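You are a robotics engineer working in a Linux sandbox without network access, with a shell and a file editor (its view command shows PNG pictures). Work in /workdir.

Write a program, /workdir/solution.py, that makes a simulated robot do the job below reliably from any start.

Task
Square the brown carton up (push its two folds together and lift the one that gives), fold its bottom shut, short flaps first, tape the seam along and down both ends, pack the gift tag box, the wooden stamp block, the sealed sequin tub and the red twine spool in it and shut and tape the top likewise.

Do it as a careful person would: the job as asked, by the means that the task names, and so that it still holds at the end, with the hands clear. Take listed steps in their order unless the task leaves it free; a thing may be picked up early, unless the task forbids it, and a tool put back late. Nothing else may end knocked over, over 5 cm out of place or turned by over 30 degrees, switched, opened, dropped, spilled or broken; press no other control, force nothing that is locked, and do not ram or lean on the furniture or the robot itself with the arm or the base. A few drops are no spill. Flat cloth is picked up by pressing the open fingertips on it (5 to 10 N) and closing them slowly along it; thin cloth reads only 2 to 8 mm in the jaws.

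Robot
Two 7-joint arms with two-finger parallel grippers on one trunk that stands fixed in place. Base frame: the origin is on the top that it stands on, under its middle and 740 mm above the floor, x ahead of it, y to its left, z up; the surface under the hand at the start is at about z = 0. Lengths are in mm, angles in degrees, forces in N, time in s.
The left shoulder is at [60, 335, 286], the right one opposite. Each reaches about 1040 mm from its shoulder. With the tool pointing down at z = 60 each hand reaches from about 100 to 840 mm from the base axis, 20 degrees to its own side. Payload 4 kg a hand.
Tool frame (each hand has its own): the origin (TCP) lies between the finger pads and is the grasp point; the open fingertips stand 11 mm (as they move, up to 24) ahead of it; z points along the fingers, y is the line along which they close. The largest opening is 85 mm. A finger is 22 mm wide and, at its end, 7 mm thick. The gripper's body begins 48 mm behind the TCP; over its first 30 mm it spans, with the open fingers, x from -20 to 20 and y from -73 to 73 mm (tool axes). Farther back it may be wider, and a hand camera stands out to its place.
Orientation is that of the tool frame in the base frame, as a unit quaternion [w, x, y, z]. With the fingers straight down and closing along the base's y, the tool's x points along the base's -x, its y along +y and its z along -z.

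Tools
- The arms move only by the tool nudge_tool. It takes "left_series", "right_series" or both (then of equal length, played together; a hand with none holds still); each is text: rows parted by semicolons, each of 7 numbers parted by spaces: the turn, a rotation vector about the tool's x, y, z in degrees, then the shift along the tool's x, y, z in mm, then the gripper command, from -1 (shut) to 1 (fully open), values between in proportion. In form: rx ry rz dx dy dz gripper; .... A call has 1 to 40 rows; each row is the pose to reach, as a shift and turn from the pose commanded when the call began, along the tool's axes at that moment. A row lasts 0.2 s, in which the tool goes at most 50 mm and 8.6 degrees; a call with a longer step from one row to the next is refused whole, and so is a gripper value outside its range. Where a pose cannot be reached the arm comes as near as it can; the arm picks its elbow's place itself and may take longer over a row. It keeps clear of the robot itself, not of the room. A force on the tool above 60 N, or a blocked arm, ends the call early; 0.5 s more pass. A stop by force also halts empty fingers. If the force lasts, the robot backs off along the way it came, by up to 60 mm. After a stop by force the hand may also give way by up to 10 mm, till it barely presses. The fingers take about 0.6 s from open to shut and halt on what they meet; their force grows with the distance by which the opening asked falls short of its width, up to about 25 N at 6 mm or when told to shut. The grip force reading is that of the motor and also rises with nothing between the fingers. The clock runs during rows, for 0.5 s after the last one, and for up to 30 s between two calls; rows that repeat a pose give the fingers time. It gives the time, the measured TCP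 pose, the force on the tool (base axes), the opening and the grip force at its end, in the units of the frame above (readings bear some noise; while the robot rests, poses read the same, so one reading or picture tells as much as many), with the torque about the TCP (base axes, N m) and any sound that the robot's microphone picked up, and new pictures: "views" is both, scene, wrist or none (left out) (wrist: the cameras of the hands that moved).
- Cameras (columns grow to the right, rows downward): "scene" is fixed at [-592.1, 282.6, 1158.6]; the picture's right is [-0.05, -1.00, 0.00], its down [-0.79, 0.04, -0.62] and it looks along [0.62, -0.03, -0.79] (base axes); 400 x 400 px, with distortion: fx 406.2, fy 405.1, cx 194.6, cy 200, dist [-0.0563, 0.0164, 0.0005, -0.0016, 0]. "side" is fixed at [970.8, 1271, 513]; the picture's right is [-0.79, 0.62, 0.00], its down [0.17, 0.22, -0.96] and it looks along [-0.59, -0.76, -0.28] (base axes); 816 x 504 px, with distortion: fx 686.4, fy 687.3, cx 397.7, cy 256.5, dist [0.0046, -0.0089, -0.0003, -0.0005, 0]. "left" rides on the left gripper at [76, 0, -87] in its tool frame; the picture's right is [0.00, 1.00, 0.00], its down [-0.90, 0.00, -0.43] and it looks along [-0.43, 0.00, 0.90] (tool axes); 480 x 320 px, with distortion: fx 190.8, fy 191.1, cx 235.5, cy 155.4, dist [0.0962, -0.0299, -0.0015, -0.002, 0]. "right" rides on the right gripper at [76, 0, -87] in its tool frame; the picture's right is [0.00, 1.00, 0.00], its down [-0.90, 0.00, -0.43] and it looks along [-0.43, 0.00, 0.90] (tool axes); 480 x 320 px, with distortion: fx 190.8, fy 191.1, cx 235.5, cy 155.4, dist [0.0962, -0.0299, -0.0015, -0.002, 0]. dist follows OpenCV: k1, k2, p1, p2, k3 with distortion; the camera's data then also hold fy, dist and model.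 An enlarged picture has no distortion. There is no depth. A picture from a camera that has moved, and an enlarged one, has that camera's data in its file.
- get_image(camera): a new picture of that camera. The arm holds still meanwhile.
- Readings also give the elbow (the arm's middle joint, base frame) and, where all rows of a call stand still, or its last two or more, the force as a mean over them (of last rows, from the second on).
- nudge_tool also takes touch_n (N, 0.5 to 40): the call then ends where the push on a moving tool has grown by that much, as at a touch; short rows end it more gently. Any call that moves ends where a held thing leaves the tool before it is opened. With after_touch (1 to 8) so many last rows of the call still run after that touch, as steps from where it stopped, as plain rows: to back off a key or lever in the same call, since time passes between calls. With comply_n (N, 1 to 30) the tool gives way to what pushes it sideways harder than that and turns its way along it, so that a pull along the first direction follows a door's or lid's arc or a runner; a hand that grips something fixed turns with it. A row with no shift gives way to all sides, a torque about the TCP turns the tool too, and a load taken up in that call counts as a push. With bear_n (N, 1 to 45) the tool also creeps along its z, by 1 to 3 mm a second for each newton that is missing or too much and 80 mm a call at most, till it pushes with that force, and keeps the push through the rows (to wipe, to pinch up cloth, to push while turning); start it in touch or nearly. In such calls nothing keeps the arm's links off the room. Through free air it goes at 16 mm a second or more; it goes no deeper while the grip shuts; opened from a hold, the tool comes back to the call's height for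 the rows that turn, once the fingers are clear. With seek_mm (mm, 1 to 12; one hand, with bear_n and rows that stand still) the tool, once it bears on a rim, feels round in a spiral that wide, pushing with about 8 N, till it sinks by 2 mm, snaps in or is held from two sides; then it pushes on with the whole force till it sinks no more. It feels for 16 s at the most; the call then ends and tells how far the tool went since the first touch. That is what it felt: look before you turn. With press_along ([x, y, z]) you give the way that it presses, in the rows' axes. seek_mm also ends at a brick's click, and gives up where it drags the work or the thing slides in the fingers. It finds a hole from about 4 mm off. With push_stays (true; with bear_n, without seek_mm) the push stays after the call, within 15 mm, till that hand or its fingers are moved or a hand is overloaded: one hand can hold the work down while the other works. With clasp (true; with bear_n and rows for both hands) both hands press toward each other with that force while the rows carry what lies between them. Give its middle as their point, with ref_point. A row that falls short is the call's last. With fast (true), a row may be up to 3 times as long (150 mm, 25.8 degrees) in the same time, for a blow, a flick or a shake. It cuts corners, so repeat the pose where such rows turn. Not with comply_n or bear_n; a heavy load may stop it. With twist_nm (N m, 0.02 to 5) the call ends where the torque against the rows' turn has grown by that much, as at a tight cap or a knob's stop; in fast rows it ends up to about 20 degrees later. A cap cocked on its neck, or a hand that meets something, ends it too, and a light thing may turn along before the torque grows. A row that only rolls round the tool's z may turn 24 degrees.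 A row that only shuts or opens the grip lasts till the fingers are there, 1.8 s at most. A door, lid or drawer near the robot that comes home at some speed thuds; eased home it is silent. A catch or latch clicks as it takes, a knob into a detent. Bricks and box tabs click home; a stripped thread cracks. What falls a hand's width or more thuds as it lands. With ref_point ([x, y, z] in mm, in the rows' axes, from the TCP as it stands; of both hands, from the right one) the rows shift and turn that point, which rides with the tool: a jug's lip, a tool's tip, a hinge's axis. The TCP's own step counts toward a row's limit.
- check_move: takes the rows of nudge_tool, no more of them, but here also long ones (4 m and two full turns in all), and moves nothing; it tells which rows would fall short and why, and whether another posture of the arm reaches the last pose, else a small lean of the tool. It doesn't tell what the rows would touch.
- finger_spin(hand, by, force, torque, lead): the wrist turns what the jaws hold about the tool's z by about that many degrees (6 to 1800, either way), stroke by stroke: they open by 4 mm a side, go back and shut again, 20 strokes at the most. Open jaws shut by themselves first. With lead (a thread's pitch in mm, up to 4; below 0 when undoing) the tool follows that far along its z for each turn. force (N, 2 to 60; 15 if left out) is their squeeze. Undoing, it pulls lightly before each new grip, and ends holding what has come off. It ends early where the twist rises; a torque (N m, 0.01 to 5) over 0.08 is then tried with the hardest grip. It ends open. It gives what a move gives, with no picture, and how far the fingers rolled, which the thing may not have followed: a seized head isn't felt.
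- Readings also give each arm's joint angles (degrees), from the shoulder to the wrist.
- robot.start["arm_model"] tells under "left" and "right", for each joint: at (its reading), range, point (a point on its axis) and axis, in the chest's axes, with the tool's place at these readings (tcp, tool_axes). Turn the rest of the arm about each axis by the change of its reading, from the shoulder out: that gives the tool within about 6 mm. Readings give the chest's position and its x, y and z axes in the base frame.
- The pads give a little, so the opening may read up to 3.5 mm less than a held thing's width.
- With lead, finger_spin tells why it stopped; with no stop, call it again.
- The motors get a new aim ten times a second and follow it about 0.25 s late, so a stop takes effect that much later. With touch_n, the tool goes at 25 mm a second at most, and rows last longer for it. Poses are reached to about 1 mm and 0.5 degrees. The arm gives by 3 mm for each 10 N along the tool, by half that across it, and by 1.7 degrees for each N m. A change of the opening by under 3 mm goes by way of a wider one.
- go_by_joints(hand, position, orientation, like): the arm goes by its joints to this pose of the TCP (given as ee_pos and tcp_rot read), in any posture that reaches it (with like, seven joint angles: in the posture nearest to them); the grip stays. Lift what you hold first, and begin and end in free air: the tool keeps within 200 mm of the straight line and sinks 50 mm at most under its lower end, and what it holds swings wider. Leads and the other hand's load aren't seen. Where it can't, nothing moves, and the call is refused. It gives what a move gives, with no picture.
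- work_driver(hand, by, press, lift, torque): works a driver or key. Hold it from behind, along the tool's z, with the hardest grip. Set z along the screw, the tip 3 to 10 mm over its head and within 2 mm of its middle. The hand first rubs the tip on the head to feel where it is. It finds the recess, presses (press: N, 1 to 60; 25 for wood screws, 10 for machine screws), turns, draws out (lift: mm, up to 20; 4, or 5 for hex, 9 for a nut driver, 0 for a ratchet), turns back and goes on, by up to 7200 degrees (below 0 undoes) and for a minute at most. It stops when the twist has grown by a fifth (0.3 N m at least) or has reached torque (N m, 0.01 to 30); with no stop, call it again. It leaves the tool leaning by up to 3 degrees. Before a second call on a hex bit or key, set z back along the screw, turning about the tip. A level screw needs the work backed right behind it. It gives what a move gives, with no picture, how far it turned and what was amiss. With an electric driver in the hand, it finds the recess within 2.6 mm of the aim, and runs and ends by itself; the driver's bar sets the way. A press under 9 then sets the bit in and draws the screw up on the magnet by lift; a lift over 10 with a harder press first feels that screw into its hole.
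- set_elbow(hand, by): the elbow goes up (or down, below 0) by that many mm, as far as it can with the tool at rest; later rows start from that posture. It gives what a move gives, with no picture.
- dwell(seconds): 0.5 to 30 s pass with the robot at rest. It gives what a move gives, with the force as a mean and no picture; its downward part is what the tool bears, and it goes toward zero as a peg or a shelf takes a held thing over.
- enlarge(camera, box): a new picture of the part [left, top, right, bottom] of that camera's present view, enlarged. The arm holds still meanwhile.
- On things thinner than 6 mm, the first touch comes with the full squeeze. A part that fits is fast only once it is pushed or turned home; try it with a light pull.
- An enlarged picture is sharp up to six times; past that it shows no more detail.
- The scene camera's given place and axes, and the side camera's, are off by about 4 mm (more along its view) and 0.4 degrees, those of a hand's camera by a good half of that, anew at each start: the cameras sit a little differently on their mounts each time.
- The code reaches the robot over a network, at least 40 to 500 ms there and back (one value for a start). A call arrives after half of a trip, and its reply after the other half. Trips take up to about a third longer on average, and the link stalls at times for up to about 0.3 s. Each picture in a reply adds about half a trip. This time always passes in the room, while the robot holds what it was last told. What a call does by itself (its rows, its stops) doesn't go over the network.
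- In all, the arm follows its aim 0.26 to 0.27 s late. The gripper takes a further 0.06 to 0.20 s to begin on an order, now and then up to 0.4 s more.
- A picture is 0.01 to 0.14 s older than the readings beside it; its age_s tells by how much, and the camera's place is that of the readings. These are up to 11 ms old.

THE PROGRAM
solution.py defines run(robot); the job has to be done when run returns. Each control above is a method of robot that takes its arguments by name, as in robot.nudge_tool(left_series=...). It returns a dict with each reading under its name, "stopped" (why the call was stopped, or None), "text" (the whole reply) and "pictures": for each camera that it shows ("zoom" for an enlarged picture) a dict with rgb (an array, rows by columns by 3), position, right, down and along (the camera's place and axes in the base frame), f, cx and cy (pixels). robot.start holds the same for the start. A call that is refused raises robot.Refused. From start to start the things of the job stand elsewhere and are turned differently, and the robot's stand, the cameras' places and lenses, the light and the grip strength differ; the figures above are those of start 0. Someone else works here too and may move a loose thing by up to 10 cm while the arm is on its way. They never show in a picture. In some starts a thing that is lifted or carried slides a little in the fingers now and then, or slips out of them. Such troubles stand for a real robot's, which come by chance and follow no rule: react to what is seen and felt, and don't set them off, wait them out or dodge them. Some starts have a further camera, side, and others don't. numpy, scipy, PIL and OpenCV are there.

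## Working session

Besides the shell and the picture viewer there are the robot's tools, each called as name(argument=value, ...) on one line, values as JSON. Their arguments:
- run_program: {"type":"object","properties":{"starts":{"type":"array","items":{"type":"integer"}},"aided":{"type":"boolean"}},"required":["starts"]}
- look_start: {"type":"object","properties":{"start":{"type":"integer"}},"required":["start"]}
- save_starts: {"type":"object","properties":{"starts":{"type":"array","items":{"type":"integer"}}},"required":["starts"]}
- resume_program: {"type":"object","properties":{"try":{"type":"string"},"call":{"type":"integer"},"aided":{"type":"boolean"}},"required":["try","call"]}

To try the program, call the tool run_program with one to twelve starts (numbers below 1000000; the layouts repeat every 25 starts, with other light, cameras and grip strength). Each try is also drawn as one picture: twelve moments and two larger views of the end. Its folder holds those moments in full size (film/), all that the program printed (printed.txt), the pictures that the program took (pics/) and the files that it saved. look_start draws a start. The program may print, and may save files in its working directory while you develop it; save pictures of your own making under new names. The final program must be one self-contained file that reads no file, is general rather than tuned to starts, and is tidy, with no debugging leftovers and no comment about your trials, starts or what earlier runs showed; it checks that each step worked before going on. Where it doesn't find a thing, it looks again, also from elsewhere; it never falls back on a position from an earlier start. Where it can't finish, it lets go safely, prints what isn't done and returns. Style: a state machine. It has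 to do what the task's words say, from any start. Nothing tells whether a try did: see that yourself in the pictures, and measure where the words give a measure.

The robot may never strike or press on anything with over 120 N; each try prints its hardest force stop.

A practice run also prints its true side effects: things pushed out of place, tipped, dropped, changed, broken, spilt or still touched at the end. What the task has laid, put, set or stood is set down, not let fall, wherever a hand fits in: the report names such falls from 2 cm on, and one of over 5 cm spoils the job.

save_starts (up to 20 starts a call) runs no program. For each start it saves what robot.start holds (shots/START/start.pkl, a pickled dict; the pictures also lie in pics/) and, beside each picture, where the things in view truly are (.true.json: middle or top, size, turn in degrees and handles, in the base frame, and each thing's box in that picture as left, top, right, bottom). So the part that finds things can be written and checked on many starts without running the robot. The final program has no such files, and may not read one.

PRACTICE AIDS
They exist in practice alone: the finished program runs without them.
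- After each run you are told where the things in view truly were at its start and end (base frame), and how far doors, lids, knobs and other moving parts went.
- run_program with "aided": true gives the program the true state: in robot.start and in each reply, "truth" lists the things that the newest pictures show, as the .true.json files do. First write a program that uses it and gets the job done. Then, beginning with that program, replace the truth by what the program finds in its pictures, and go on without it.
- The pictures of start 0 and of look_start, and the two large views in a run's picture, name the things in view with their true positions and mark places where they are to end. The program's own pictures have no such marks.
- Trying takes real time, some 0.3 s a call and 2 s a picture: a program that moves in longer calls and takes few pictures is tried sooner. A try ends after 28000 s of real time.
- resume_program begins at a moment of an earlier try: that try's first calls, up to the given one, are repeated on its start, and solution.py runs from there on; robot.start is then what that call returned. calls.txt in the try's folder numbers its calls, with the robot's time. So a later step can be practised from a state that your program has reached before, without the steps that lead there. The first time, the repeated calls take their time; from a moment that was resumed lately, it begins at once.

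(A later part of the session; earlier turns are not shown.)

```bash
cd /workdir; cat src/c_rig.py src/d_things.py
```

```text
# ---------------------------------------------------------------------------------------------- moving the arms

class Hand:
    """One arm and its gripper: what was last read, what was last asked for and what it carries."""

    def __init__(self, name, start):
        self.name, self.chain = name, Chain(start, name)
        self.load, self.weight = None, 0.0
        self.read(start)
        self.pose, self.opening = self.measured, min(self.width, OPEN)

    def read(self, reply):
        w, x, y, z = reply[self.name + '_tcp_rot']
        self.measured = vec(*reply[self.name + '_ee_pos']), Rotation.from_quat([x, y, z, w]).as_matrix()
        self.force = vec(*reply[self.name + '_contact_force']) + UP * self.weight
        self.width = reply[self.name + '_width']
        self.q = vec(*reply[self.name + '_joint angles'])

    def shape(self, opening=None):
        balls = hand_balls(self.width if opening is None else opening)
        return balls if self.load is None else np.r_[balls, self.load]

    def usual(self, q):
        """Which postures lie on the one side of the wrist or shoulder that this arm works on."""
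        return q[:, 5] > -5 if self.name == 'left' else (q[:, 1] < 0) & (q[:, 2] < 0)


class Rig:
    """Both arms, moved by absolute poses. A pose is (position, orientation) or (position, orientation, opening)."""

    def __init__(self, robot):
        self.robot = robot
        self.left, self.right = Hand('left', robot.start), Hand('right', robot.start)
        self.scenery = {}
        self.heard = []
        self.rng = np.random.default_rng(0)

    def call(self, control, **arguments):
        try:
            reply = getattr(self.robot, control)(**arguments)
        except self.robot.Refused as refusal:
            raise Trouble(f'{control} was refused: {refusal}') from None
        if 'left_ee_pos' in reply:
            self.left.read(reply)
            self.right.read(reply)
        for sounds in re.findall(r'heard: (.*)', reply['text']):
            self.heard += re.findall(r'[a-z]+', sounds)
        return reply

    def wait(self, seconds):
        self.call('dwell', seconds=seconds)

    def picture(self, camera, box=None):
        if box is None:
            return self.call('get_image', camera=camera)['pictures'][camera]
        return self.call('enlarge', camera=camera, box=[int(side) for side in box])['pictures']['zoom']

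    def move(self, paths, mm=45, deg=8, **options):
        """Takes each hand through its poses, in step and along straight lines. Tells whether a touch ended it."""
        while True:
            rows = self.rows(paths, mm, deg)
            total = len(next(iter(rows.values())))
            done, touched = self.play({hand: series[:40] for hand, series in rows.items()}, options)
            if touched or done == total:
                return touched
            paths = {hand: series[done:] for hand, series in rows.items()}

    def go(self, hand, *poses, **options):
        return self.move({hand: poses}, **options)

    def grip(self, hand, opening):
        self.go(hand, (*hand.pose, opening), (*hand.pose, opening))

    @staticmethod
    def rows(paths, mm, deg):
        rows = {hand: [(*hand.pose, hand.opening)] for hand in paths}
        for poses in zip(*paths.values()):
            count = max(step_count(rows[hand][-1], pose, mm + 1e-6, deg + 1e-6) for hand, pose in zip(paths, poses))
            for series, pose in zip(rows.values(), poses):
                opening = pose[2] if len(pose) > 2 else series[-1][2]
                series += [(*step, opening) for step in steps(series[-1], pose, count)]
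        return {hand: series[1:] for hand, series in rows.items()}

    def play(self, rows, options):
        """One call of the arms. Gives the number of rows that are done and whether a touch ended it."""
        def text(hand, row):
            position, orientation = hand.pose
            numbers = *turn_between(orientation, row[1]), *(row[0] - position) @ orientation, row[2] / OPEN * 2 - 1
            return ' '.join(f'{number:.3f}' for number in numbers)

        series = {hand.name + '_series': ';'.join(text(hand, row) for row in rows[hand]) for hand in rows}
        reply = self.call('nudge_tool', **series, **options)
        stop, done = reply['stopped'] or '', len(next(iter(rows.values())))
        stop_row = re.search(r'stopped in row (\d+)', stop)
        if stop_row:
            done = min(done, int(stop_row[1]))
        short = any(float(mm) > 6 or float(deg) > 4
                    for mm, deg in re.findall(r'short by ([\d.]+) mm and ([\d.]+) deg', reply['text']))
        for hand in rows:
            *pose, hand.opening = rows[hand][done - 1]
            adrift = stop or short or 'bear_n' in options or norm(hand.force) < 2
            hand.pose = hand.measured if adrift else tuple(pose)
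        if 'held thing left' in stop:
            if any(hand.load is not None and hand.name + ' hand' in stop for hand in rows):
                raise Dropped('it slipped out of the fingers')
        elif stop and 'as much as was asked' not in stop:
            raise Trouble(stop.split(';')[0])
        if short:
            raise Trouble('a pose is out of reach')
        return done, 'as much as was asked' in stop

    def obstacles(self, hand, ignoring=()):
        other = self.right if hand is self.left else self.left
        centres, radii = other.chain.balls(other.q, other.shape())
        solids = [*TRUNK, other.chain.pedestal, Balls(centres[0], radii, 'other arm'), *sum(self.scenery.values(), [])]
        return [solid for solid in solids if solid.name not in ignoring]

    def rate(self, hand, poses, ignoring=(), shape=None):
        """Postures at the first pose, best first, each with the room that it keeps while it follows the rest."""
        chain, obstacles = hand.chain, self.obstacles(hand, ('bench', *ignoring))
        if shape is None:
            shape = hand.shape(max((pose[2] for pose in poses if len(pose) > 2), default=None))
        track = [poses[0]] + [step for a, b in zip(poses, poses[1:]) for step in steps(a, b, step_count(a, b, 45, 15))]
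        spread = chain.postures(poses[0])
        nearest, there = chain.follow(poses[0], hand.q, 20)
        first = q = np.r_[spread[hand.usual(spread)], nearest[there]]
        room = np.full(len(q), 50.0)
        for pose in track:
            if not len(q):
                break
            q, there = chain.follow(pose, q, 5)
            room = np.minimum.reduce([room, chain.clearance(q, shape, obstacles), chain.slack(q) * 4])
            alive = there & (room > -30)
            q, first, room = q[alive], first[alive], room[alive]
        order = np.argsort(.08 * norm(first - hand.q, axis=1) - room)
        return [(first[i], room[i]) for i in order]

    def best(self, hand, choices, enough=20, **options):
        """The first list of poses that leaves enough room, else the one that leaves most; with its number."""
        found = -math.inf, None, None
        for number, poses in enumerate(choices):
            room = max((room for _, room in self.rate(hand, poses, **options)), default=-math.inf)
            if room > found[0]:
                found = room, poses, number
            if room >= enough:
                break
        if found[1] is None:
            raise Trouble(f'the {hand.name} hand cannot get there')
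        return found[1:]

    def travel(self, hand, poses, **options):
        """Takes the hand round all obstacles to the first pose, in a posture that suits the poses after it."""
        chain, obstacles, tried = hand.chain, self.obstacles(hand), []
        opening = poses[0][2] if len(poses[0]) > 2 else hand.opening
        shape = np.r_[hand.shape(), hand_balls(opening)[len(HAND_BALLS):]]
        for goal, room in self.rate(hand, poses, **options):
            if room < -12 or any(np.abs(goal - other).max() < 40 for other in tried) or len(tried) > 5:
                continue
            tried.append(goal)
            margin = min(22, chain.clearance(np.array([hand.q, goal]), shape, obstacles).min() - 1)

            def free(q):
                return (chain.clearance(q, shape, obstacles) > margin) & (chain.forward(q)[0][:, 2] < 680)

            path = joint_path(hand.q, goal, free, chain.limits * .97, self.rng)
            if path:
                return self.trace(hand, path, (*poses[0][:2], opening),
                                  lambda q: chain.clearance(q, shape, obstacles)[0] > margin - 6)
        raise Trouble(f'no free way for the {hand.name} arm')

    def trace(self, hand, path, goal, safe):
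        """Follows a path of postures by rows, and sets the elbow right wherever the rows would let it stray."""
        chain = hand.chain
        postures = np.concatenate([np.linspace(a, b, int(np.abs(b - a).max()) + 2)[1:] for a, b in zip(path, path[1:])])
        poses = [(*pose, goal[2]) for pose in zip(*chain.forward(postures)[:2])][:-1] + [goal]
        marks, last = [], hand.pose
        for i, pose in enumerate(poses):
            if i + 1 == len(poses) or step_count(last, poses[i + 1], 46, 8) > 1 or i - ([0] + marks)[-1] > 12:
                marks.append(i)
                last = pose
        while marks:
            q, count = hand.q, 0
            for i in marks:
                q, there = chain.follow(poses[i], q, 6)
                stray = np.abs(q - postures[i]).max()
                if count and (not there[0] or stray > 30 or stray > 5 and (chain.slack(q)[0] < 4 or not safe(q))):
                    break
                count += 1
            self.go(hand, *[poses[i] for i in marks[:count]], mm=49, deg=8.5)
            i, marks = marks[count - 1], marks[count:]
            if np.abs(hand.q - postures[i]).max() > 6:
                x, y, z, w = Rotation.from_matrix(poses[i][1]).as_quat().tolist()
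                self.call('go_by_joints', hand=hand.name, position=poses[i][0].tolist(), orientation=[w, x, y, z],
                          like=postures[i].tolist())
                hand.pose = hand.measured


# ---------------------------------------------------------------------------------------------- the things
# Bench, leaflet and carton share one convention: x runs along the bench toward the left arm, y toward its front.

BENCH = (-1280, 0), (-775, 0)           # from the left end of its front edge
TRAY = (-100, 100), (-140, 140)
TRAY_RIM, TRAY_FLOOR = 10, 4
FLAT = (-260, 110), (-125.5, 125.5)     # from the middle of the wall that stays on the bench
LONG_WALL, SHORT_WALL, FLAP = 220, 150, 75
HALF_LENGTH, HALF_WIDTH = 112, 77       # from the carton's middle to the hinges of its flaps
SHORT_HINGE, LONG_HINGE, LID = 48, 52, 54   # heights over the middle of the walls
OPEN_END = 126
# For each way that the carton stands: the height of its walls' middle, and how far it reaches in y and z.
STANCES = {'tube': (78, (-OPEN_END, OPEN_END), 158), 'bottom up': (OPEN_END, (-79, 79), 2 * OPEN_END),
           'on its side': (78, (-LID, OPEN_END), 158), 'upright': (LID + 1, (-79, 79), LID + OPEN_END)}
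FLOOR = 9

# The tape gun's frame: the origin is on the handle, x points to the nose and z up as it lies.
GUN_HEIGHT = 29
GUN_BALLS = vec([-40, 0, 0, 20], [-10, 0, 0, 20], [133, 27, 0, 60], [190, -10, 0, 35], [235, -28, 0, 32])
ROLLER, ROLLER_RADIUS = vec(238, -33, 0), 11
HANDLE = 21
GUN_GRIP = vec(30, 0, 2), leaning(vec(-1, 0, 0), 50, camera=vec(1, 0, 0))
GUN_IN_HAND = np.c_[(GUN_BALLS[:, :3] - GUN_GRIP[0]) @ GUN_GRIP[1], GUN_BALLS[:, 3]]
GUN_WEIGHT = 4.3


class Item:
    """A thing to pack, and where it goes: its place along the carton, what it stands on, how the hand leans."""

    def __init__(self, name, size, colour, round_, place, support, lean, hold):
        self.name, self.size, self.colour, self.round = name, size, colour, round_
        self.place, self.support, self.lean, self.hold = place, support, lean, hold


ITEMS = [Item('gift tag box', (110, 54, 32), 'teal', False, 50, 0, -15, 26),
         Item('wooden stamp block', (52, 52, 24), 'wood', False, 58, 32, -15, 25),
         Item('sealed sequin tub', (44, 44, 50), 'pink', True, -82, 0, 21, 38),
         Item('red twine spool', (45, 45, 60), 'red', True, -32, 0, 10, 44)]


def room_solids(bench):
    (end, _), (back, _) = BENCH
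    return [bench.block((end, 1000), (back, 0), (-200, 0), 'bench'),
            bench.block((end - 500, 1000), (back - 500, back), (-800, 2000), 'wall'),
            bench.block((end - 500, end + 5), (back, 2000), (-800, 2000), 'wall'),
            bench.block((end, 50), (back, back + 250), (730, 1100), 'shelf')]


def leaflet_solids(leaflet):
    foot, top = leaflet.at(y=96), leaflet.at(y=-92, z=265)
    board = Block((foot + top) / 2, vec(210, 4, norm(top - foot) / 2), axes(top - foot, leaflet.x), 'leaflet')
    return [board, leaflet.block((-200, 200), (-96, 16), (0, 120), 'leaflet')]


def carton_solids(carton, stance):
    _, ys, top = STANCES[stance]
    return [carton.block((-HALF_LENGTH - 3, HALF_LENGTH + 3), ys, (0, top), 'carton')]


def item_solids(item, spot):
    length, width, height = item.size
    return [spot.block((-length / 2, length / 2), (-width / 2, width / 2), (0, TRAY_FLOOR + height), item.name)]


def gun_solids(gun):
    return [Balls(gun.place(GUN_BALLS[:, :3]) + UP * GUN_HEIGHT, GUN_BALLS[:, 3], 'gun')]
```

```bash
cd /workdir; cat src/f_moves.py
```

```text
# ---------------------------------------------------------------------------------------------- poses for each step

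def view_from(target, height, side):
    """The pose from which the hand's camera looks down on target, past the open fingers, from that side."""
    orientation = leaning(heading(side), 0)
    camera = target + UP * height + heading(side) * height * .2
    return camera - orientation @ HAND_CAMERA, orientation, OPEN


def fold_poses(flat, opened, tipped):
    """Both hands at the two folds of a carton that is opened by that angle and tipped up on its middle crease."""
    crease = flat.at(-LONG_WALL / 2, z=4)
    left = crease + LONG_WALL * (flat.x * cos(tipped) + UP * sin(tipped))
    right = crease + SHORT_WALL * (-flat.x * cos(opened - tipped) + UP * sin(opened - tipped))
    poses = []
    for fold, out, lean in ((left, flat.x, np.interp(opened, [40, 120], [0, 30])), (right, -flat.x, 10)):
        orientation = leaning(out, lean, camera=-flat.y)
        across = out * cos(lean) - UP * sin(lean)
        overlap = np.interp(opened, [0, 50], [0, 12])
        poses.append(fingertips_at(fold + across * 10 + orientation[:, 2] * overlap, orientation))
    return poses


def clasp_poses(carton, height, spin, gap=0.0):
    """Both hands' fingertips on the middles of the end walls, each hand spun about its own axis."""
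    return [fingertips_at(carton.at(side * (HALF_LENGTH + 1 + gap), z=height),
                          leaning(carton.x * side, 35) @ rot(UP, -side * spin), normal=carton.x * side)
            for side in (1, -1)]


def on_flap(hinge, inward, angle, radius):
    """A point on the outside of a flap that is folded in by that angle, and the flap's normal."""
    normal = UP * sin(angle) - inward * cos(angle)
    return hinge + radius * (inward * sin(angle) + UP * cos(angle)) + 2 * normal, normal


def flap_pose(hinge, inward, angle, radius, orientation):
    point, normal = on_flap(hinge, inward, angle, radius)
    return fingertips_at(point, orientation, normal=normal)


def short_flap_poses(carton, middle, left_angle, right_angle):
    """The open left hand astride its short flap, which its outer finger pushes; the right hand shut, on its own."""
    height = middle + SHORT_HINGE
    radius = np.interp(left_angle, [48, 90], [50, HALF_LENGTH - OPEN / 2])
    point, _ = on_flap(carton.at(HALF_LENGTH, 8, height), -carton.x, left_angle, radius)
    left = fingertips_at(point - carton.x * OPEN / 2, leaning(-carton.y, 5, camera=carton.y), OPEN)
    radius = np.interp(right_angle, [48, 90], [45, 33])
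    return left, flap_pose(carton.at(-HALF_LENGTH, -35, height), carton.x, right_angle, radius, leaning(-carton.x, 35))


def long_flap_poses(carton, middle, side, x, orientation, first, last):
    """One hand folding the front (side 1) or the back (side -1) long flap."""
    hinge = carton.at(x, side * HALF_WIDTH, middle + LONG_HINGE)
    return [flap_pose(hinge, -side * carton.y, angle, 52, orientation) for angle in sweep(first, last)]


def seam_pose(carton, height, opening):
    """The right hand's fingertips either side of the seam, near the end that the tape gun comes to last."""
    return fingertips_at(carton.at(65, 0, height + 5.5), leaning(heading(carton.yaw - 145), 30), opening)


def aside_pose(carton, height):
    """The right hand's fingertips on the back flap, out of the tape gun's way."""
    return fingertips_at(carton.at(20, -52, height), leaning(-carton.y, 35), normal=UP)


def gun_grip_pose(gun):
    return gun.place(GUN_GRIP[0]) + UP * GUN_HEIGHT, gun.axes @ GUN_GRIP[1]


def roller_pose(carton, x, z, lean):
    """The hand's pose with the gun's roller there over the seam and its handle leaning forward by that angle."""
    gun = axes(carton.y, -UP * cos(lean) - carton.x * sin(lean))
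    return carton.at(x, 0, z) + gun @ (GUN_GRIP[0] - ROLLER), gun @ GUN_GRIP[1]


def stroke_poses(carton, lid):
    """The whole stroke of the tape gun in outline."""
    wall, top = HALF_LENGTH + ROLLER_RADIUS, lid + ROLLER_RADIUS
    return [roller_pose(carton, *point) for point in (
        (-wall - 30, lid, -30), (-wall, lid - 48, -30), (-wall, top, -24), (-80, top, -12), (0, top, 0),
        (50, top, 10), (wall - 10, top, 42), (wall, lid - 5, 48), (wall, lid - 65, 48), (wall, lid - 65, 28),
        (wall + 40, lid - 40, 35))]


FOLD_PAST = 140
SPIN = 140


def choose_station(bench, leaflet, left_base):
    """Where the carton is worked on, and where it lies to be opened: in reach of both arms, clear of the leaflet."""
    station = Spot(left_base, bench.yaw).moved(141, -218)
    solids = [*leaflet_solids(leaflet), *TRUNK, Rod(left_base, left_base + UP * 230, 50, 'pedestal')]
    edge = outline(*FLAT, z=5)

    def room(flat):
        return min(solid.distance(flat.place(edge)).min() for solid in solids)

    flats = [station.moved(x, y, turn) for x in (0, 20) for y in range(0, 56, 4) for turn in (0, 4, -4, 8, -8)]
    return station, max(flats, key=lambda flat: min(room(flat), 16) - .02 * norm(flat.centre - station.centre)
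                        - .3 * abs(flat.yaw - station.yaw))


def choose_parking(tray, station, bench, leaflet, left_base):
    """The nearest place for the tray that leaves the station free."""
    solids = [station.block((-300, 165), (-135, 175), (0, 100), 'work'), *leaflet_solids(leaflet),
              Rod(left_base, left_base + UP * 230, 60, 'pedestal')]
    rim = tray.place(outline(*TRAY, z=5))
    shifts = sorted((bench.x * x + bench.y * y for x in range(0, 320, 15) for y in range(-390, 60, 15)), key=norm)
    for shift in shifts:
        overhang = bench.local(rim + shift)[:, :2].max()
        if min(solid.distance(rim + shift).min() for solid in solids) > 0 and overhang < max(10, bench.local(rim)[:, 1].max() + 1):
            return Spot(tray.centre + shift, tray.yaw)
    raise Trouble('there is no room to work in')
```

```bash
cd /workdir; cat src/g_job.py | head -420
```

```text
# ---------------------------------------------------------------------------------------------- the job

class Job:
    """The state machine. Each state is a method that returns the name of the next one."""

    TRIES = 4

    def __init__(self, robot):
        self.rig = Rig(robot)
        self.left, self.right = self.rig.left, self.rig.right
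        self.bench = self.leaflet = self.station = self.flat_place = None
        self.tray = self.tray_home = self.tray_parking = self.gun = self.gun_home = self.carton = None
        self.items = {}
        self.stance = 'flat'
        self.done = []

    def run(self, state='survey'):
        failures = {}
        while state:
            try:
                state = self.enter(state)
            except Trouble as trouble:
                failures[state] = failures.get(state, 0) + 1
                print(f'{state}: {trouble}')
                self.let_go()
                if failures[state] >= self.TRIES:
                    print('Given up. Done:', self.done)
                    return

    def enter(self, state):
        return getattr(self, state)()

    # ------------------------------------------------------------------ looking

    def furnish(self):
        """Tells the planner where things were last seen."""
        scenery = self.rig.scenery = {}
        if self.bench:
            scenery['room'] = room_solids(self.bench)
        if self.leaflet:
            scenery['leaflet'] = leaflet_solids(self.leaflet)
        if self.carton and self.stance in STANCES:
            scenery['carton'] = carton_solids(self.carton, self.stance)
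        if self.gun:
            scenery['gun'] = gun_solids(self.gun)
        for item in ITEMS:
            if item.name in self.items:
                scenery[item.name] = item_solids(item, self.items[item.name])

    def look(self, what, views, find):
        """Looks for a thing with the left hand's camera. Each of the views is a choice of poses; all are tried."""
        for poses in views:
            view, _ = self.rig.best(self.left, [[pose] for pose in poses], enough=30)
            self.rig.travel(self.left, view)
            found = find(self.rig.picture('left'))
            if found:
                return found
        raise Trouble(f'cannot find the {what}')

    def views_of(self, target, height, side=None):
        """Views down on target: first from the side that the camera is on, then from others and from higher up."""
        side = bearing(self.left.pose[1][:, 0]) if side is None else side
        return [[view_from(target, height + lift, side + first + turn) for turn in (0, 45, -45, 90, -90, 135, -135, 180)]
                for first, lift in ((0, 0), (90, 80), (-90, 140))]

    def look_at_flat(self):
        self.carton = self.look('flat carton', self.views_of(self.carton.at(-60), 380),
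                                lambda view: find_flat(view, self.carton))
        return self.carton

    def look_at_carton(self, shut=False):
        self.rest(self.right)
        middle, _, top = STANCES[self.stance]
        target = self.carton.at(z=middle + LID if shut else top)
        self.carton = self.look('carton', self.views_of(target, 290),
                                lambda view: find_carton(view, self.carton, self.stance, shut))
        self.furnish()
        return self.carton

    def look_at_tray(self):
        self.tray, self.items = self.look('tray', self.views_of(self.tray.centre, 380),
                                          lambda view: find_tray(view, self.tray))
        self.furnish()
        return self.tray

    def look_at_gun(self):
        grip = (*gun_grip_pose(self.gun), 52)
        views = [[shifted(grip, UP * height - self.gun.x * back) for back in (30, 70, 110)] for height in (190, 270)]
        self.gun = self.look('tape gun', views, lambda view: find_gun(view, self.gun))
        self.furnish()
        return self.gun

    # ------------------------------------------------------------------ small moves

    def rest(self, hand):
        """Takes the hand out of the way, to its own side of the work."""
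        side = 1 if hand is self.left else -1
        out = self.station.x * side
        position = self.station.at(side * 300, 0, 310)
        if norm(hand.pose[0] - position) > 30:
            choices = [[(position, leaning(out, 20) @ rot(UP, spin))] for spin in (0, 45, -45, 90, -90)]
            self.rig.travel(hand, self.rig.best(hand, choices)[0])

    def rise(self, hand, by):
        self.rig.go(hand, shifted(hand.pose, UP * by))

    def press(self, hand, direction, force, stiffness):
        """Shifts the hand along direction till it pushes with about that force. Gives the shift."""
        total = 0.0
        for _ in range(4):
            missing = force + hand.force @ direction
            if abs(missing) < .2 * force:
                return total
            step = np.clip(missing / stiffness, -6, 6)
            pose = shifted(hand.pose, direction * step)
            self.rig.go(hand, pose, pose, pose, mm=3)
            total += step
        if -hand.force @ direction < .5 * force:
            raise Trouble(f'the {hand.name} hand meets nothing to press on')
        return total

    def let_go(self):
        for hand in (self.left, self.right):
            try:
                self.rise(hand, 60)
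            except Trouble as trouble:
                print(trouble)

    # ------------------------------------------------------------------ states: getting ready

    def survey(self):
        self.rise(self.left, 380 - self.left.pose[0][2])
        self.bench, self.leaflet, self.carton, self.tray, self.items, self.gun = self.look(
            'things on the bench', self.views_of(vec(230, 170, 0), 520, side=135), find_layout)
        self.furnish()
        self.tray_home = self.tray
        self.station, self.flat_place = choose_station(self.bench, self.leaflet, self.left.chain.base)
        self.tray_parking = choose_parking(self.tray, self.station, self.bench, self.leaflet, self.left.chain.base)
        return 'clear_tray'

    def clear_tray(self):
        if not self.tray.near(self.tray_parking, 12, 8):
            self.slide_tray(self.tray_parking)
            return 'clear_tray'
        return 'place_flat'

    def slide_tray(self, goal):
        """Pinches the tray's rim and slides the tray to goal."""
        rig, hand = self.rig, self.left
        tray = self.look_at_tray()
        if tray.near(goal, 12, 8):
            return
        way = unit(tray.local(goal.centre) + 1e-6)
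        half_x, half_y = TRAY[0][1] - 2, TRAY[1][1] - 2
        rim = [(side * half_x, y, 90) for side in (1, -1) for y in np.linspace(-110, 110, 9)]
        rim += [(x, side * half_y, 0) for side in (1, -1) for x in np.linspace(-70, 70, 5)]
        rim.sort(key=lambda point: abs(point[0] * way[1] - point[1] * way[0]) - .2 * (point[:2] @ way[:2]))
        solids = [solid for name in self.items for solid in rig.scenery[name]]
        fingers = hand_balls(24)
        choices = []
        for x, y, turn in rim:
            for flip in (0, 180):
                here, there = [fingertips_at(spot.at(x, y, TRAY_FLOOR + 1.5), leaning(heading(spot.yaw + turn + flip), 0))
                               for spot in (tray, goal)]
                centres = here[0] + fingers[:, :3] @ here[1].T
                if all((solid.distance(centres) - fingers[:, 3]).min() > 3 for solid in solids):
                    choices.append([(here[0] + UP * 110, here[1], 24), (*here[:2], 24), there, shifted(there, UP * 110)])
        (above, here, there, _), _ = rig.best(hand, choices[:12], ignoring=tuple(self.items))
        rig.travel(hand, [above, here, there], ignoring=tuple(self.items))
        rig.go(hand, shifted(here, UP * 15))
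        rig.go(hand, here, mm=5)
        rig.grip(hand, SHUT)
        rig.go(hand, there, mm=12, deg=3)
        rig.grip(hand, 24)
        self.rise(hand, 110)
        self.tray = goal
        self.items = {name: Spot(goal.place(tray.local(spot.centre)), spot.yaw + goal.yaw - tray.yaw)
                      for name, spot in self.items.items()}
        self.furnish()
        self.look_at_tray()

    def place_flat(self):
        """Slides the flat carton, under the right hand's open fingertips, to where there is room to open it."""
        rig, hand = self.rig, self.right
        flat, goal = self.look_at_flat(), self.flat_place
        if flat.near(goal, 10, 3):
            return 'square_up'
        self.rest(self.left)
        choices = []
        for x, turn in itertools.product((-60, -30, 0), (0, -45, -90, 45)):
            here, there = [fingertips_at(spot.at(x, 0, 8), leaning(heading(spot.yaw + turn), 0), OPEN) for spot in (flat, goal)]
            choices.append([shifted(here, UP * 130), here, there, shifted(there, UP * 130)])
        poses, _ = rig.best(hand, choices)
        _, here, there, _ = poses
        rig.travel(hand, poses)
        rig.go(hand, shifted(here, UP * 12))
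        if not rig.go(hand, shifted(here, UP * -8), touch_n=6):
            raise Trouble('the fingertips do not meet the carton')
        rig.go(hand, *[hand.pose] * 4, bear_n=10)
        rig.go(hand, shifted(there, UP * (hand.pose[0][2] - there[0][2])), mm=15, deg=3, bear_n=10)
        self.rise(hand, 130)
        self.carton = goal
        self.rest(hand)
        return 'place_flat'

    # ------------------------------------------------------------------ states: the carton

    def square_up(self):
        """Pushes the folds together, lifts the one that gives and folds the carton past square, as it springs back."""
        rig, left, right, flat = self.rig, self.left, self.right, self.carton
        route = [(0, 0), (40, 0), (60, 18), (90, 40), (FOLD_PAST, FOLD_PAST - 92)]
        outline_poses = [fold_poses(flat, *angles) for angles in route]
        for hand, side, poses in zip((left, right), (1, -1), zip(*outline_poses)):
            rig.travel(hand, [shifted(poses[0], flat.x * side * 14 + UP * 130), *poses], ignoring=('other arm',))
        start = outline_poses[0]
        rig.move({hand: [shifted(pose, flat.x * side * 14 + UP * height) for height in (20, 1.5)]
                  for hand, side, pose in zip((left, right), (1, -1), start)}, mm=20)
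        rig.go(left, shifted(start[0], UP * 1.5), mm=6)
        if not rig.go(right, shifted(start[1], flat.x * 25 + UP * 1.5), touch_n=6):
            raise Trouble('the fingertips do not meet the fold')
        low = right.pose
        rig.go(right, *[low] * 6, shifted(low, UP * 92), mm=4, bear_n=31, press_along=(flat.x @ low[1]).tolist())
        advance = (right.measured[0] - low[0]) @ flat.x
        print('advance', advance)
        if not 20 < advance < 65:
            raise Trouble('the fold did not give')
        flat = flat.moved(x=(left.measured[0] - start[0][0]) @ flat.x)

        def follow(corners):
            angles = np.concatenate([np.linspace(a, b, int(np.abs(np.subtract(b, a)).max() / 4) + 2)[1:]
                                     for a, b in zip(corners, corners[1:])])
            rig.move(dict(zip((left, right), zip(*[fold_poses(flat, *each) for each in angles]))))

        follow(route[1:])
        rig.wait(6)
        follow([route[-1], (110, 28), (92, 8), (86, 0)])
        rig.move({left: [shifted(left.pose, flat.x * 20 + UP * 10), shifted(left.pose, flat.x * 30 + UP * 180)],
                  right: [shifted(right.pose, flat.x * -35), shifted(right.pose, flat.x * -50 + UP * 60)]}, mm=25)
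        self.carton, self.stance = flat, 'tube'
        self.furnish()
        return 'roll'

    def roll(self):
        """Lifts the carton between the fingertips and turns it a quarter turn about its length by spinning both hands."""
        rig, hands = self.rig, (self.left, self.right)
        carton, goal = self.look_at_carton('bottom' in self.done and self.stance == 'bottom up'), self.station
        after = {'tube': 'bottom up', 'bottom up': 'on its side', 'on its side': 'upright'}[self.stance]
        low, high, down = STANCES[self.stance][0], 168, STANCES[after][0]
        plans = []
        for index, hand in enumerate(hands):
            def plan(first, index=index):
                def poses(gap):
                    stops = [(carton, low + 110, first, 30), (carton, low, first, 18), (carton, low, first, gap),
                             (goal, high, first, gap)]
                    stops += [(goal, high, spin, gap) for spin in sweep(first, first + SPIN, 8)[1:]]
                    stops += [(goal, down + 15, first + SPIN, gap), (goal, down - 3, first + SPIN, gap),
                              (goal, down - 3, first + SPIN, 20), (goal, down + 110, first + SPIN, 40)]
                    return [clasp_poses(*stop)[index] for stop in stops]
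                return poses

            windows = [plan(first) for first in (-40, -25, -55, -70)]
            poses, number = rig.best(hand, [window(0) for window in windows], ignoring=('carton', 'other arm'))
            rig.travel(hand, poses, ignoring=('carton', 'other arm'))
            plans.append(windows[number])

        def play(first, last, gap, **options):
            rig.move({hand: plan(gap)[first:last] for hand, plan in zip(hands, plans)}, **options)

        def squeeze():
            return (self.left.force - self.right.force) @ carton.x / 2

        play(1, 2, 0)
        gap = -1.0
        for _ in range(5):
            play(2, 3, gap, mm=5)
            if squeeze() > 6.5:
                break
            gap -= min(3.0, (8 - squeeze()) / 2)
        else:
            raise Trouble('the hands find no hold on the carton')
        print('gap', gap, squeeze())
        play(3, -4, gap, mm=15)
        print('squeeze', squeeze())
        play(-4, -3, gap, mm=15)
        play(-3, -1, gap, mm=5)
        play(-1, None, gap)
        self.carton, self.stance = goal, after
        self.furnish()
        return {'bottom up': 'fold_shut', 'on its side': 'roll', 'upright': 'pack'}[after]

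    def fold_shut(self):
        """Folds the short flaps in and holds them down while the long flaps are folded over them."""
        rig, left, right = self.rig, self.left, self.right
        carton, middle = self.look_at_carton(), STANCES[self.stance][0]
        angles = [(a, a) for a in sweep(-15, 48)] + list(zip(np.linspace(50, 62, 8), np.linspace(54, 97, 8)))
        angles += [(a, 97) for a in sweep(66, 93)]
        lefts, rights = zip(*[short_flap_poses(carton, middle, *each) for each in angles])
        rig.travel(left, [shifted(lefts[0], UP * 60), *lefts], ignoring=('carton', 'other arm'))
        rig.travel(right, [shifted(rights[0], UP * 60 - carton.x * 10), *rights], ignoring=('carton', 'other arm'))
        rig.move({left: lefts, right: rights}, mm=20)
        rig.go(left, shifted(left.pose, UP * -3))

        rig.go(right, shifted(right.pose, UP * 25 - carton.x * 25), shifted(right.pose, UP * 110 - carton.x * 60))
        orientations = [leaning(heading(carton.yaw - 135), 25) @ rot(UP, spin) for spin in (0, 40, -40, 80, 110, -80)]
        choices = [long_flap_poses(carton, middle, -1, -45, each, -18, 93) for each in orientations]
        choices = [[shifted(poses[0], UP * 65), *poses] for poses in choices]
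        _, number = rig.best(right, [poses[:14] for poses in choices], ignoring=('carton',), enough=12)
        back = choices[number]
        rig.travel(right, back, ignoring=('carton', 'other arm'))
        rig.go(right, *back[1:14], mm=20)
        self.rise(left, 100)
        rig.go(right, *back[14:], mm=20)
        self.press(right, -UP, 10, 1.5)

        front = long_flap_poses(carton, middle, 1, -15, leaning(carton.x, 25), -18, 92)
        rig.travel(left, [shifted(front[0], UP * 60), *front], ignoring=('carton', 'other arm'))
        rig.go(left, *front, mm=20)
        self.press(left, -UP, 8, 2)
        rig.wait(5)
        rig.move({left: [shifted(left.pose, UP * 30 + carton.y * 25), shifted(left.pose, UP * 100 + carton.x * 30 + carton.y * 25)],
                  right: [shifted(right.pose, UP * 30 - carton.y * 25), shifted(right.pose, UP * 100 - carton.x * 30 - carton.y * 25)]}, mm=20)
        return 'hold_seam'

    def hold_seam(self):
        """The right hand presses both long flaps down."""
        rig, hand = self.rig, self.right
        carton, lid = self.look_at_carton(shut=True), STANCES[self.stance][0] + LID
        self.rest(self.left)
        poses = [seam_pose(carton, lid + 100, OPEN), seam_pose(carton, lid, 30), aside_pose(carton, lid + 25),
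                 aside_pose(carton, lid)]
        rig.travel(hand, poses, ignoring=('carton', 'other arm'))
        rig.go(hand, seam_pose(carton, lid + 55, OPEN))
        rig.go(hand, *[seam_pose(carton, lid + height, opening)
                       for height, opening in zip(np.linspace(50, -4, 12), np.linspace(OPEN, 34, 12))])
        self.press(hand, -UP, 14, 1.2)
        return 'take_gun'

    def take_gun(self):
        rig, hand = self.rig, self.left
        gun = self.look_at_gun()
        self.gun_home = self.gun_home or gun
        grip = gun_grip_pose(gun)
        rig.travel(hand, [(grip[0] + UP * 110, grip[1], 52), grip, shifted(grip, UP * 160)], ignoring=('gun',))
        rig.go(hand, shifted(grip, UP * 25))
        rig.go(hand, grip, touch_n=8)
        rig.grip(hand, SHUT)
        if abs(hand.width - HANDLE) > 5:
            rig.grip(hand, 52)
            raise Trouble('the handle is not in the fingers')
        hand.load, hand.weight, self.gun = GUN_IN_HAND, GUN_WEIGHT, None
        self.furnish()
        rig.go(hand, shifted(grip, UP * 160), mm=15)
        return 'tape'

    def tape(self):
        """Runs the gun up one end wall, along the seam and down the other end wall, and cuts the tape."""
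        rig, left, right, carton = self.rig, self.left, self.right, self.carton
        lid = STANCES[self.stance][0] + LID
        wall, top = HALF_LENGTH + ROLLER_RADIUS, lid + ROLLER_RADIUS

        def roller(*points, **options):
            return rig.go(left, *[roller_pose(carton, *point) for point in points], **options)

        rig.travel(left, stroke_poses(carton, lid), ignoring=('carton', 'other arm'))
        rig.heard.clear()
        roller((-wall - 14, lid - 50, -30))
        if not roller((-wall + 16, lid - 50, -30), touch_n=3):
            raise Trouble('the roller does not meet the carton')
        near = (left.pose[0] - roller_pose(carton, 0, lid - 50, -30)[0]) @ carton.x
        touch = near
        near += self.press(left, carton.x, 8.5, 1.0)
        print('wall', touch, near)
        top -= 2.5
        roller((near, lid - 5, -30), (near, top, -26), (-100, top, -20), (-70, top, -10), mm=5, deg=2)
        top -= self.press(left, -UP, 10, 3.5)
        print('top', top - lid, rig.heard)

        rig.go(right, (right.pose[0] + UP * 30, right.pose[1], SHUT), aside_pose(carton, lid + 25))
        rig.go(right, aside_pose(carton, lid - 6), mm=8)
        self.press(right, -UP, 17, 1.0)

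        far = touch + 2 * wall - 10
        roller((0, top, 0), (50, top, 10), (far - 14, top, 40), mm=8, deg=3)
        roller((far + 2, top, 45), (far + 2, lid, 48), (far, lid - 10, 48), mm=4, deg=3)
        far -= self.press(left, -carton.x, 9, .9)
        print('far', far, rig.heard)
        roller((far, lid - 65, 48), mm=5)
        roller((far + 4, lid - 65, 28), deg=3)
        print(rig.heard)
        roller((far + 45, lid - 45, 35), (far + 70, lid + 50, 35), mm=20)
        print(rig.heard)
        self.rise(right, 90)
        self.done.append('bottom' if self.stance == 'bottom up' else 'top')
        return 'put_gun_back'

    def put_gun_back(self):
        rig, hand, home = self.rig, self.left, self.gun_home
        self.rest(self.right)
        grip = gun_grip_pose(home)
        rig.travel(hand, [shifted(grip, UP * 160), grip], shape=hand_balls(HANDLE))
        rig.go(hand, shifted(grip, UP * 20), mm=25)
        rig.go(hand, shifted(grip, UP * -6), touch_n=5)
        hand.load, hand.weight, self.gun = None, 0.0, home
        rig.grip(hand, 52)
        rig.go(hand, shifted(grip, UP * 110))
        self.furnish()
        return 'make_way' if 'top' in self.done else 'roll'

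    # ------------------------------------------------------------------ states: packing and tidying

    def pack(self):
        rig, hand = self.rig, self.left
        item = next((item for item in ITEMS if item.name not in self.done), None)
        if item is None:
            return 'fold_shut'
        carton = self.look_at_carton()
        spot = self.items[item.name]
        spot = self.items[item.name] = self.look(item.name, self.views_of(spot.at(z=item.size[2]), 260),
                                                 lambda view: find_item(view, item, spot))
        self.furnish()
```

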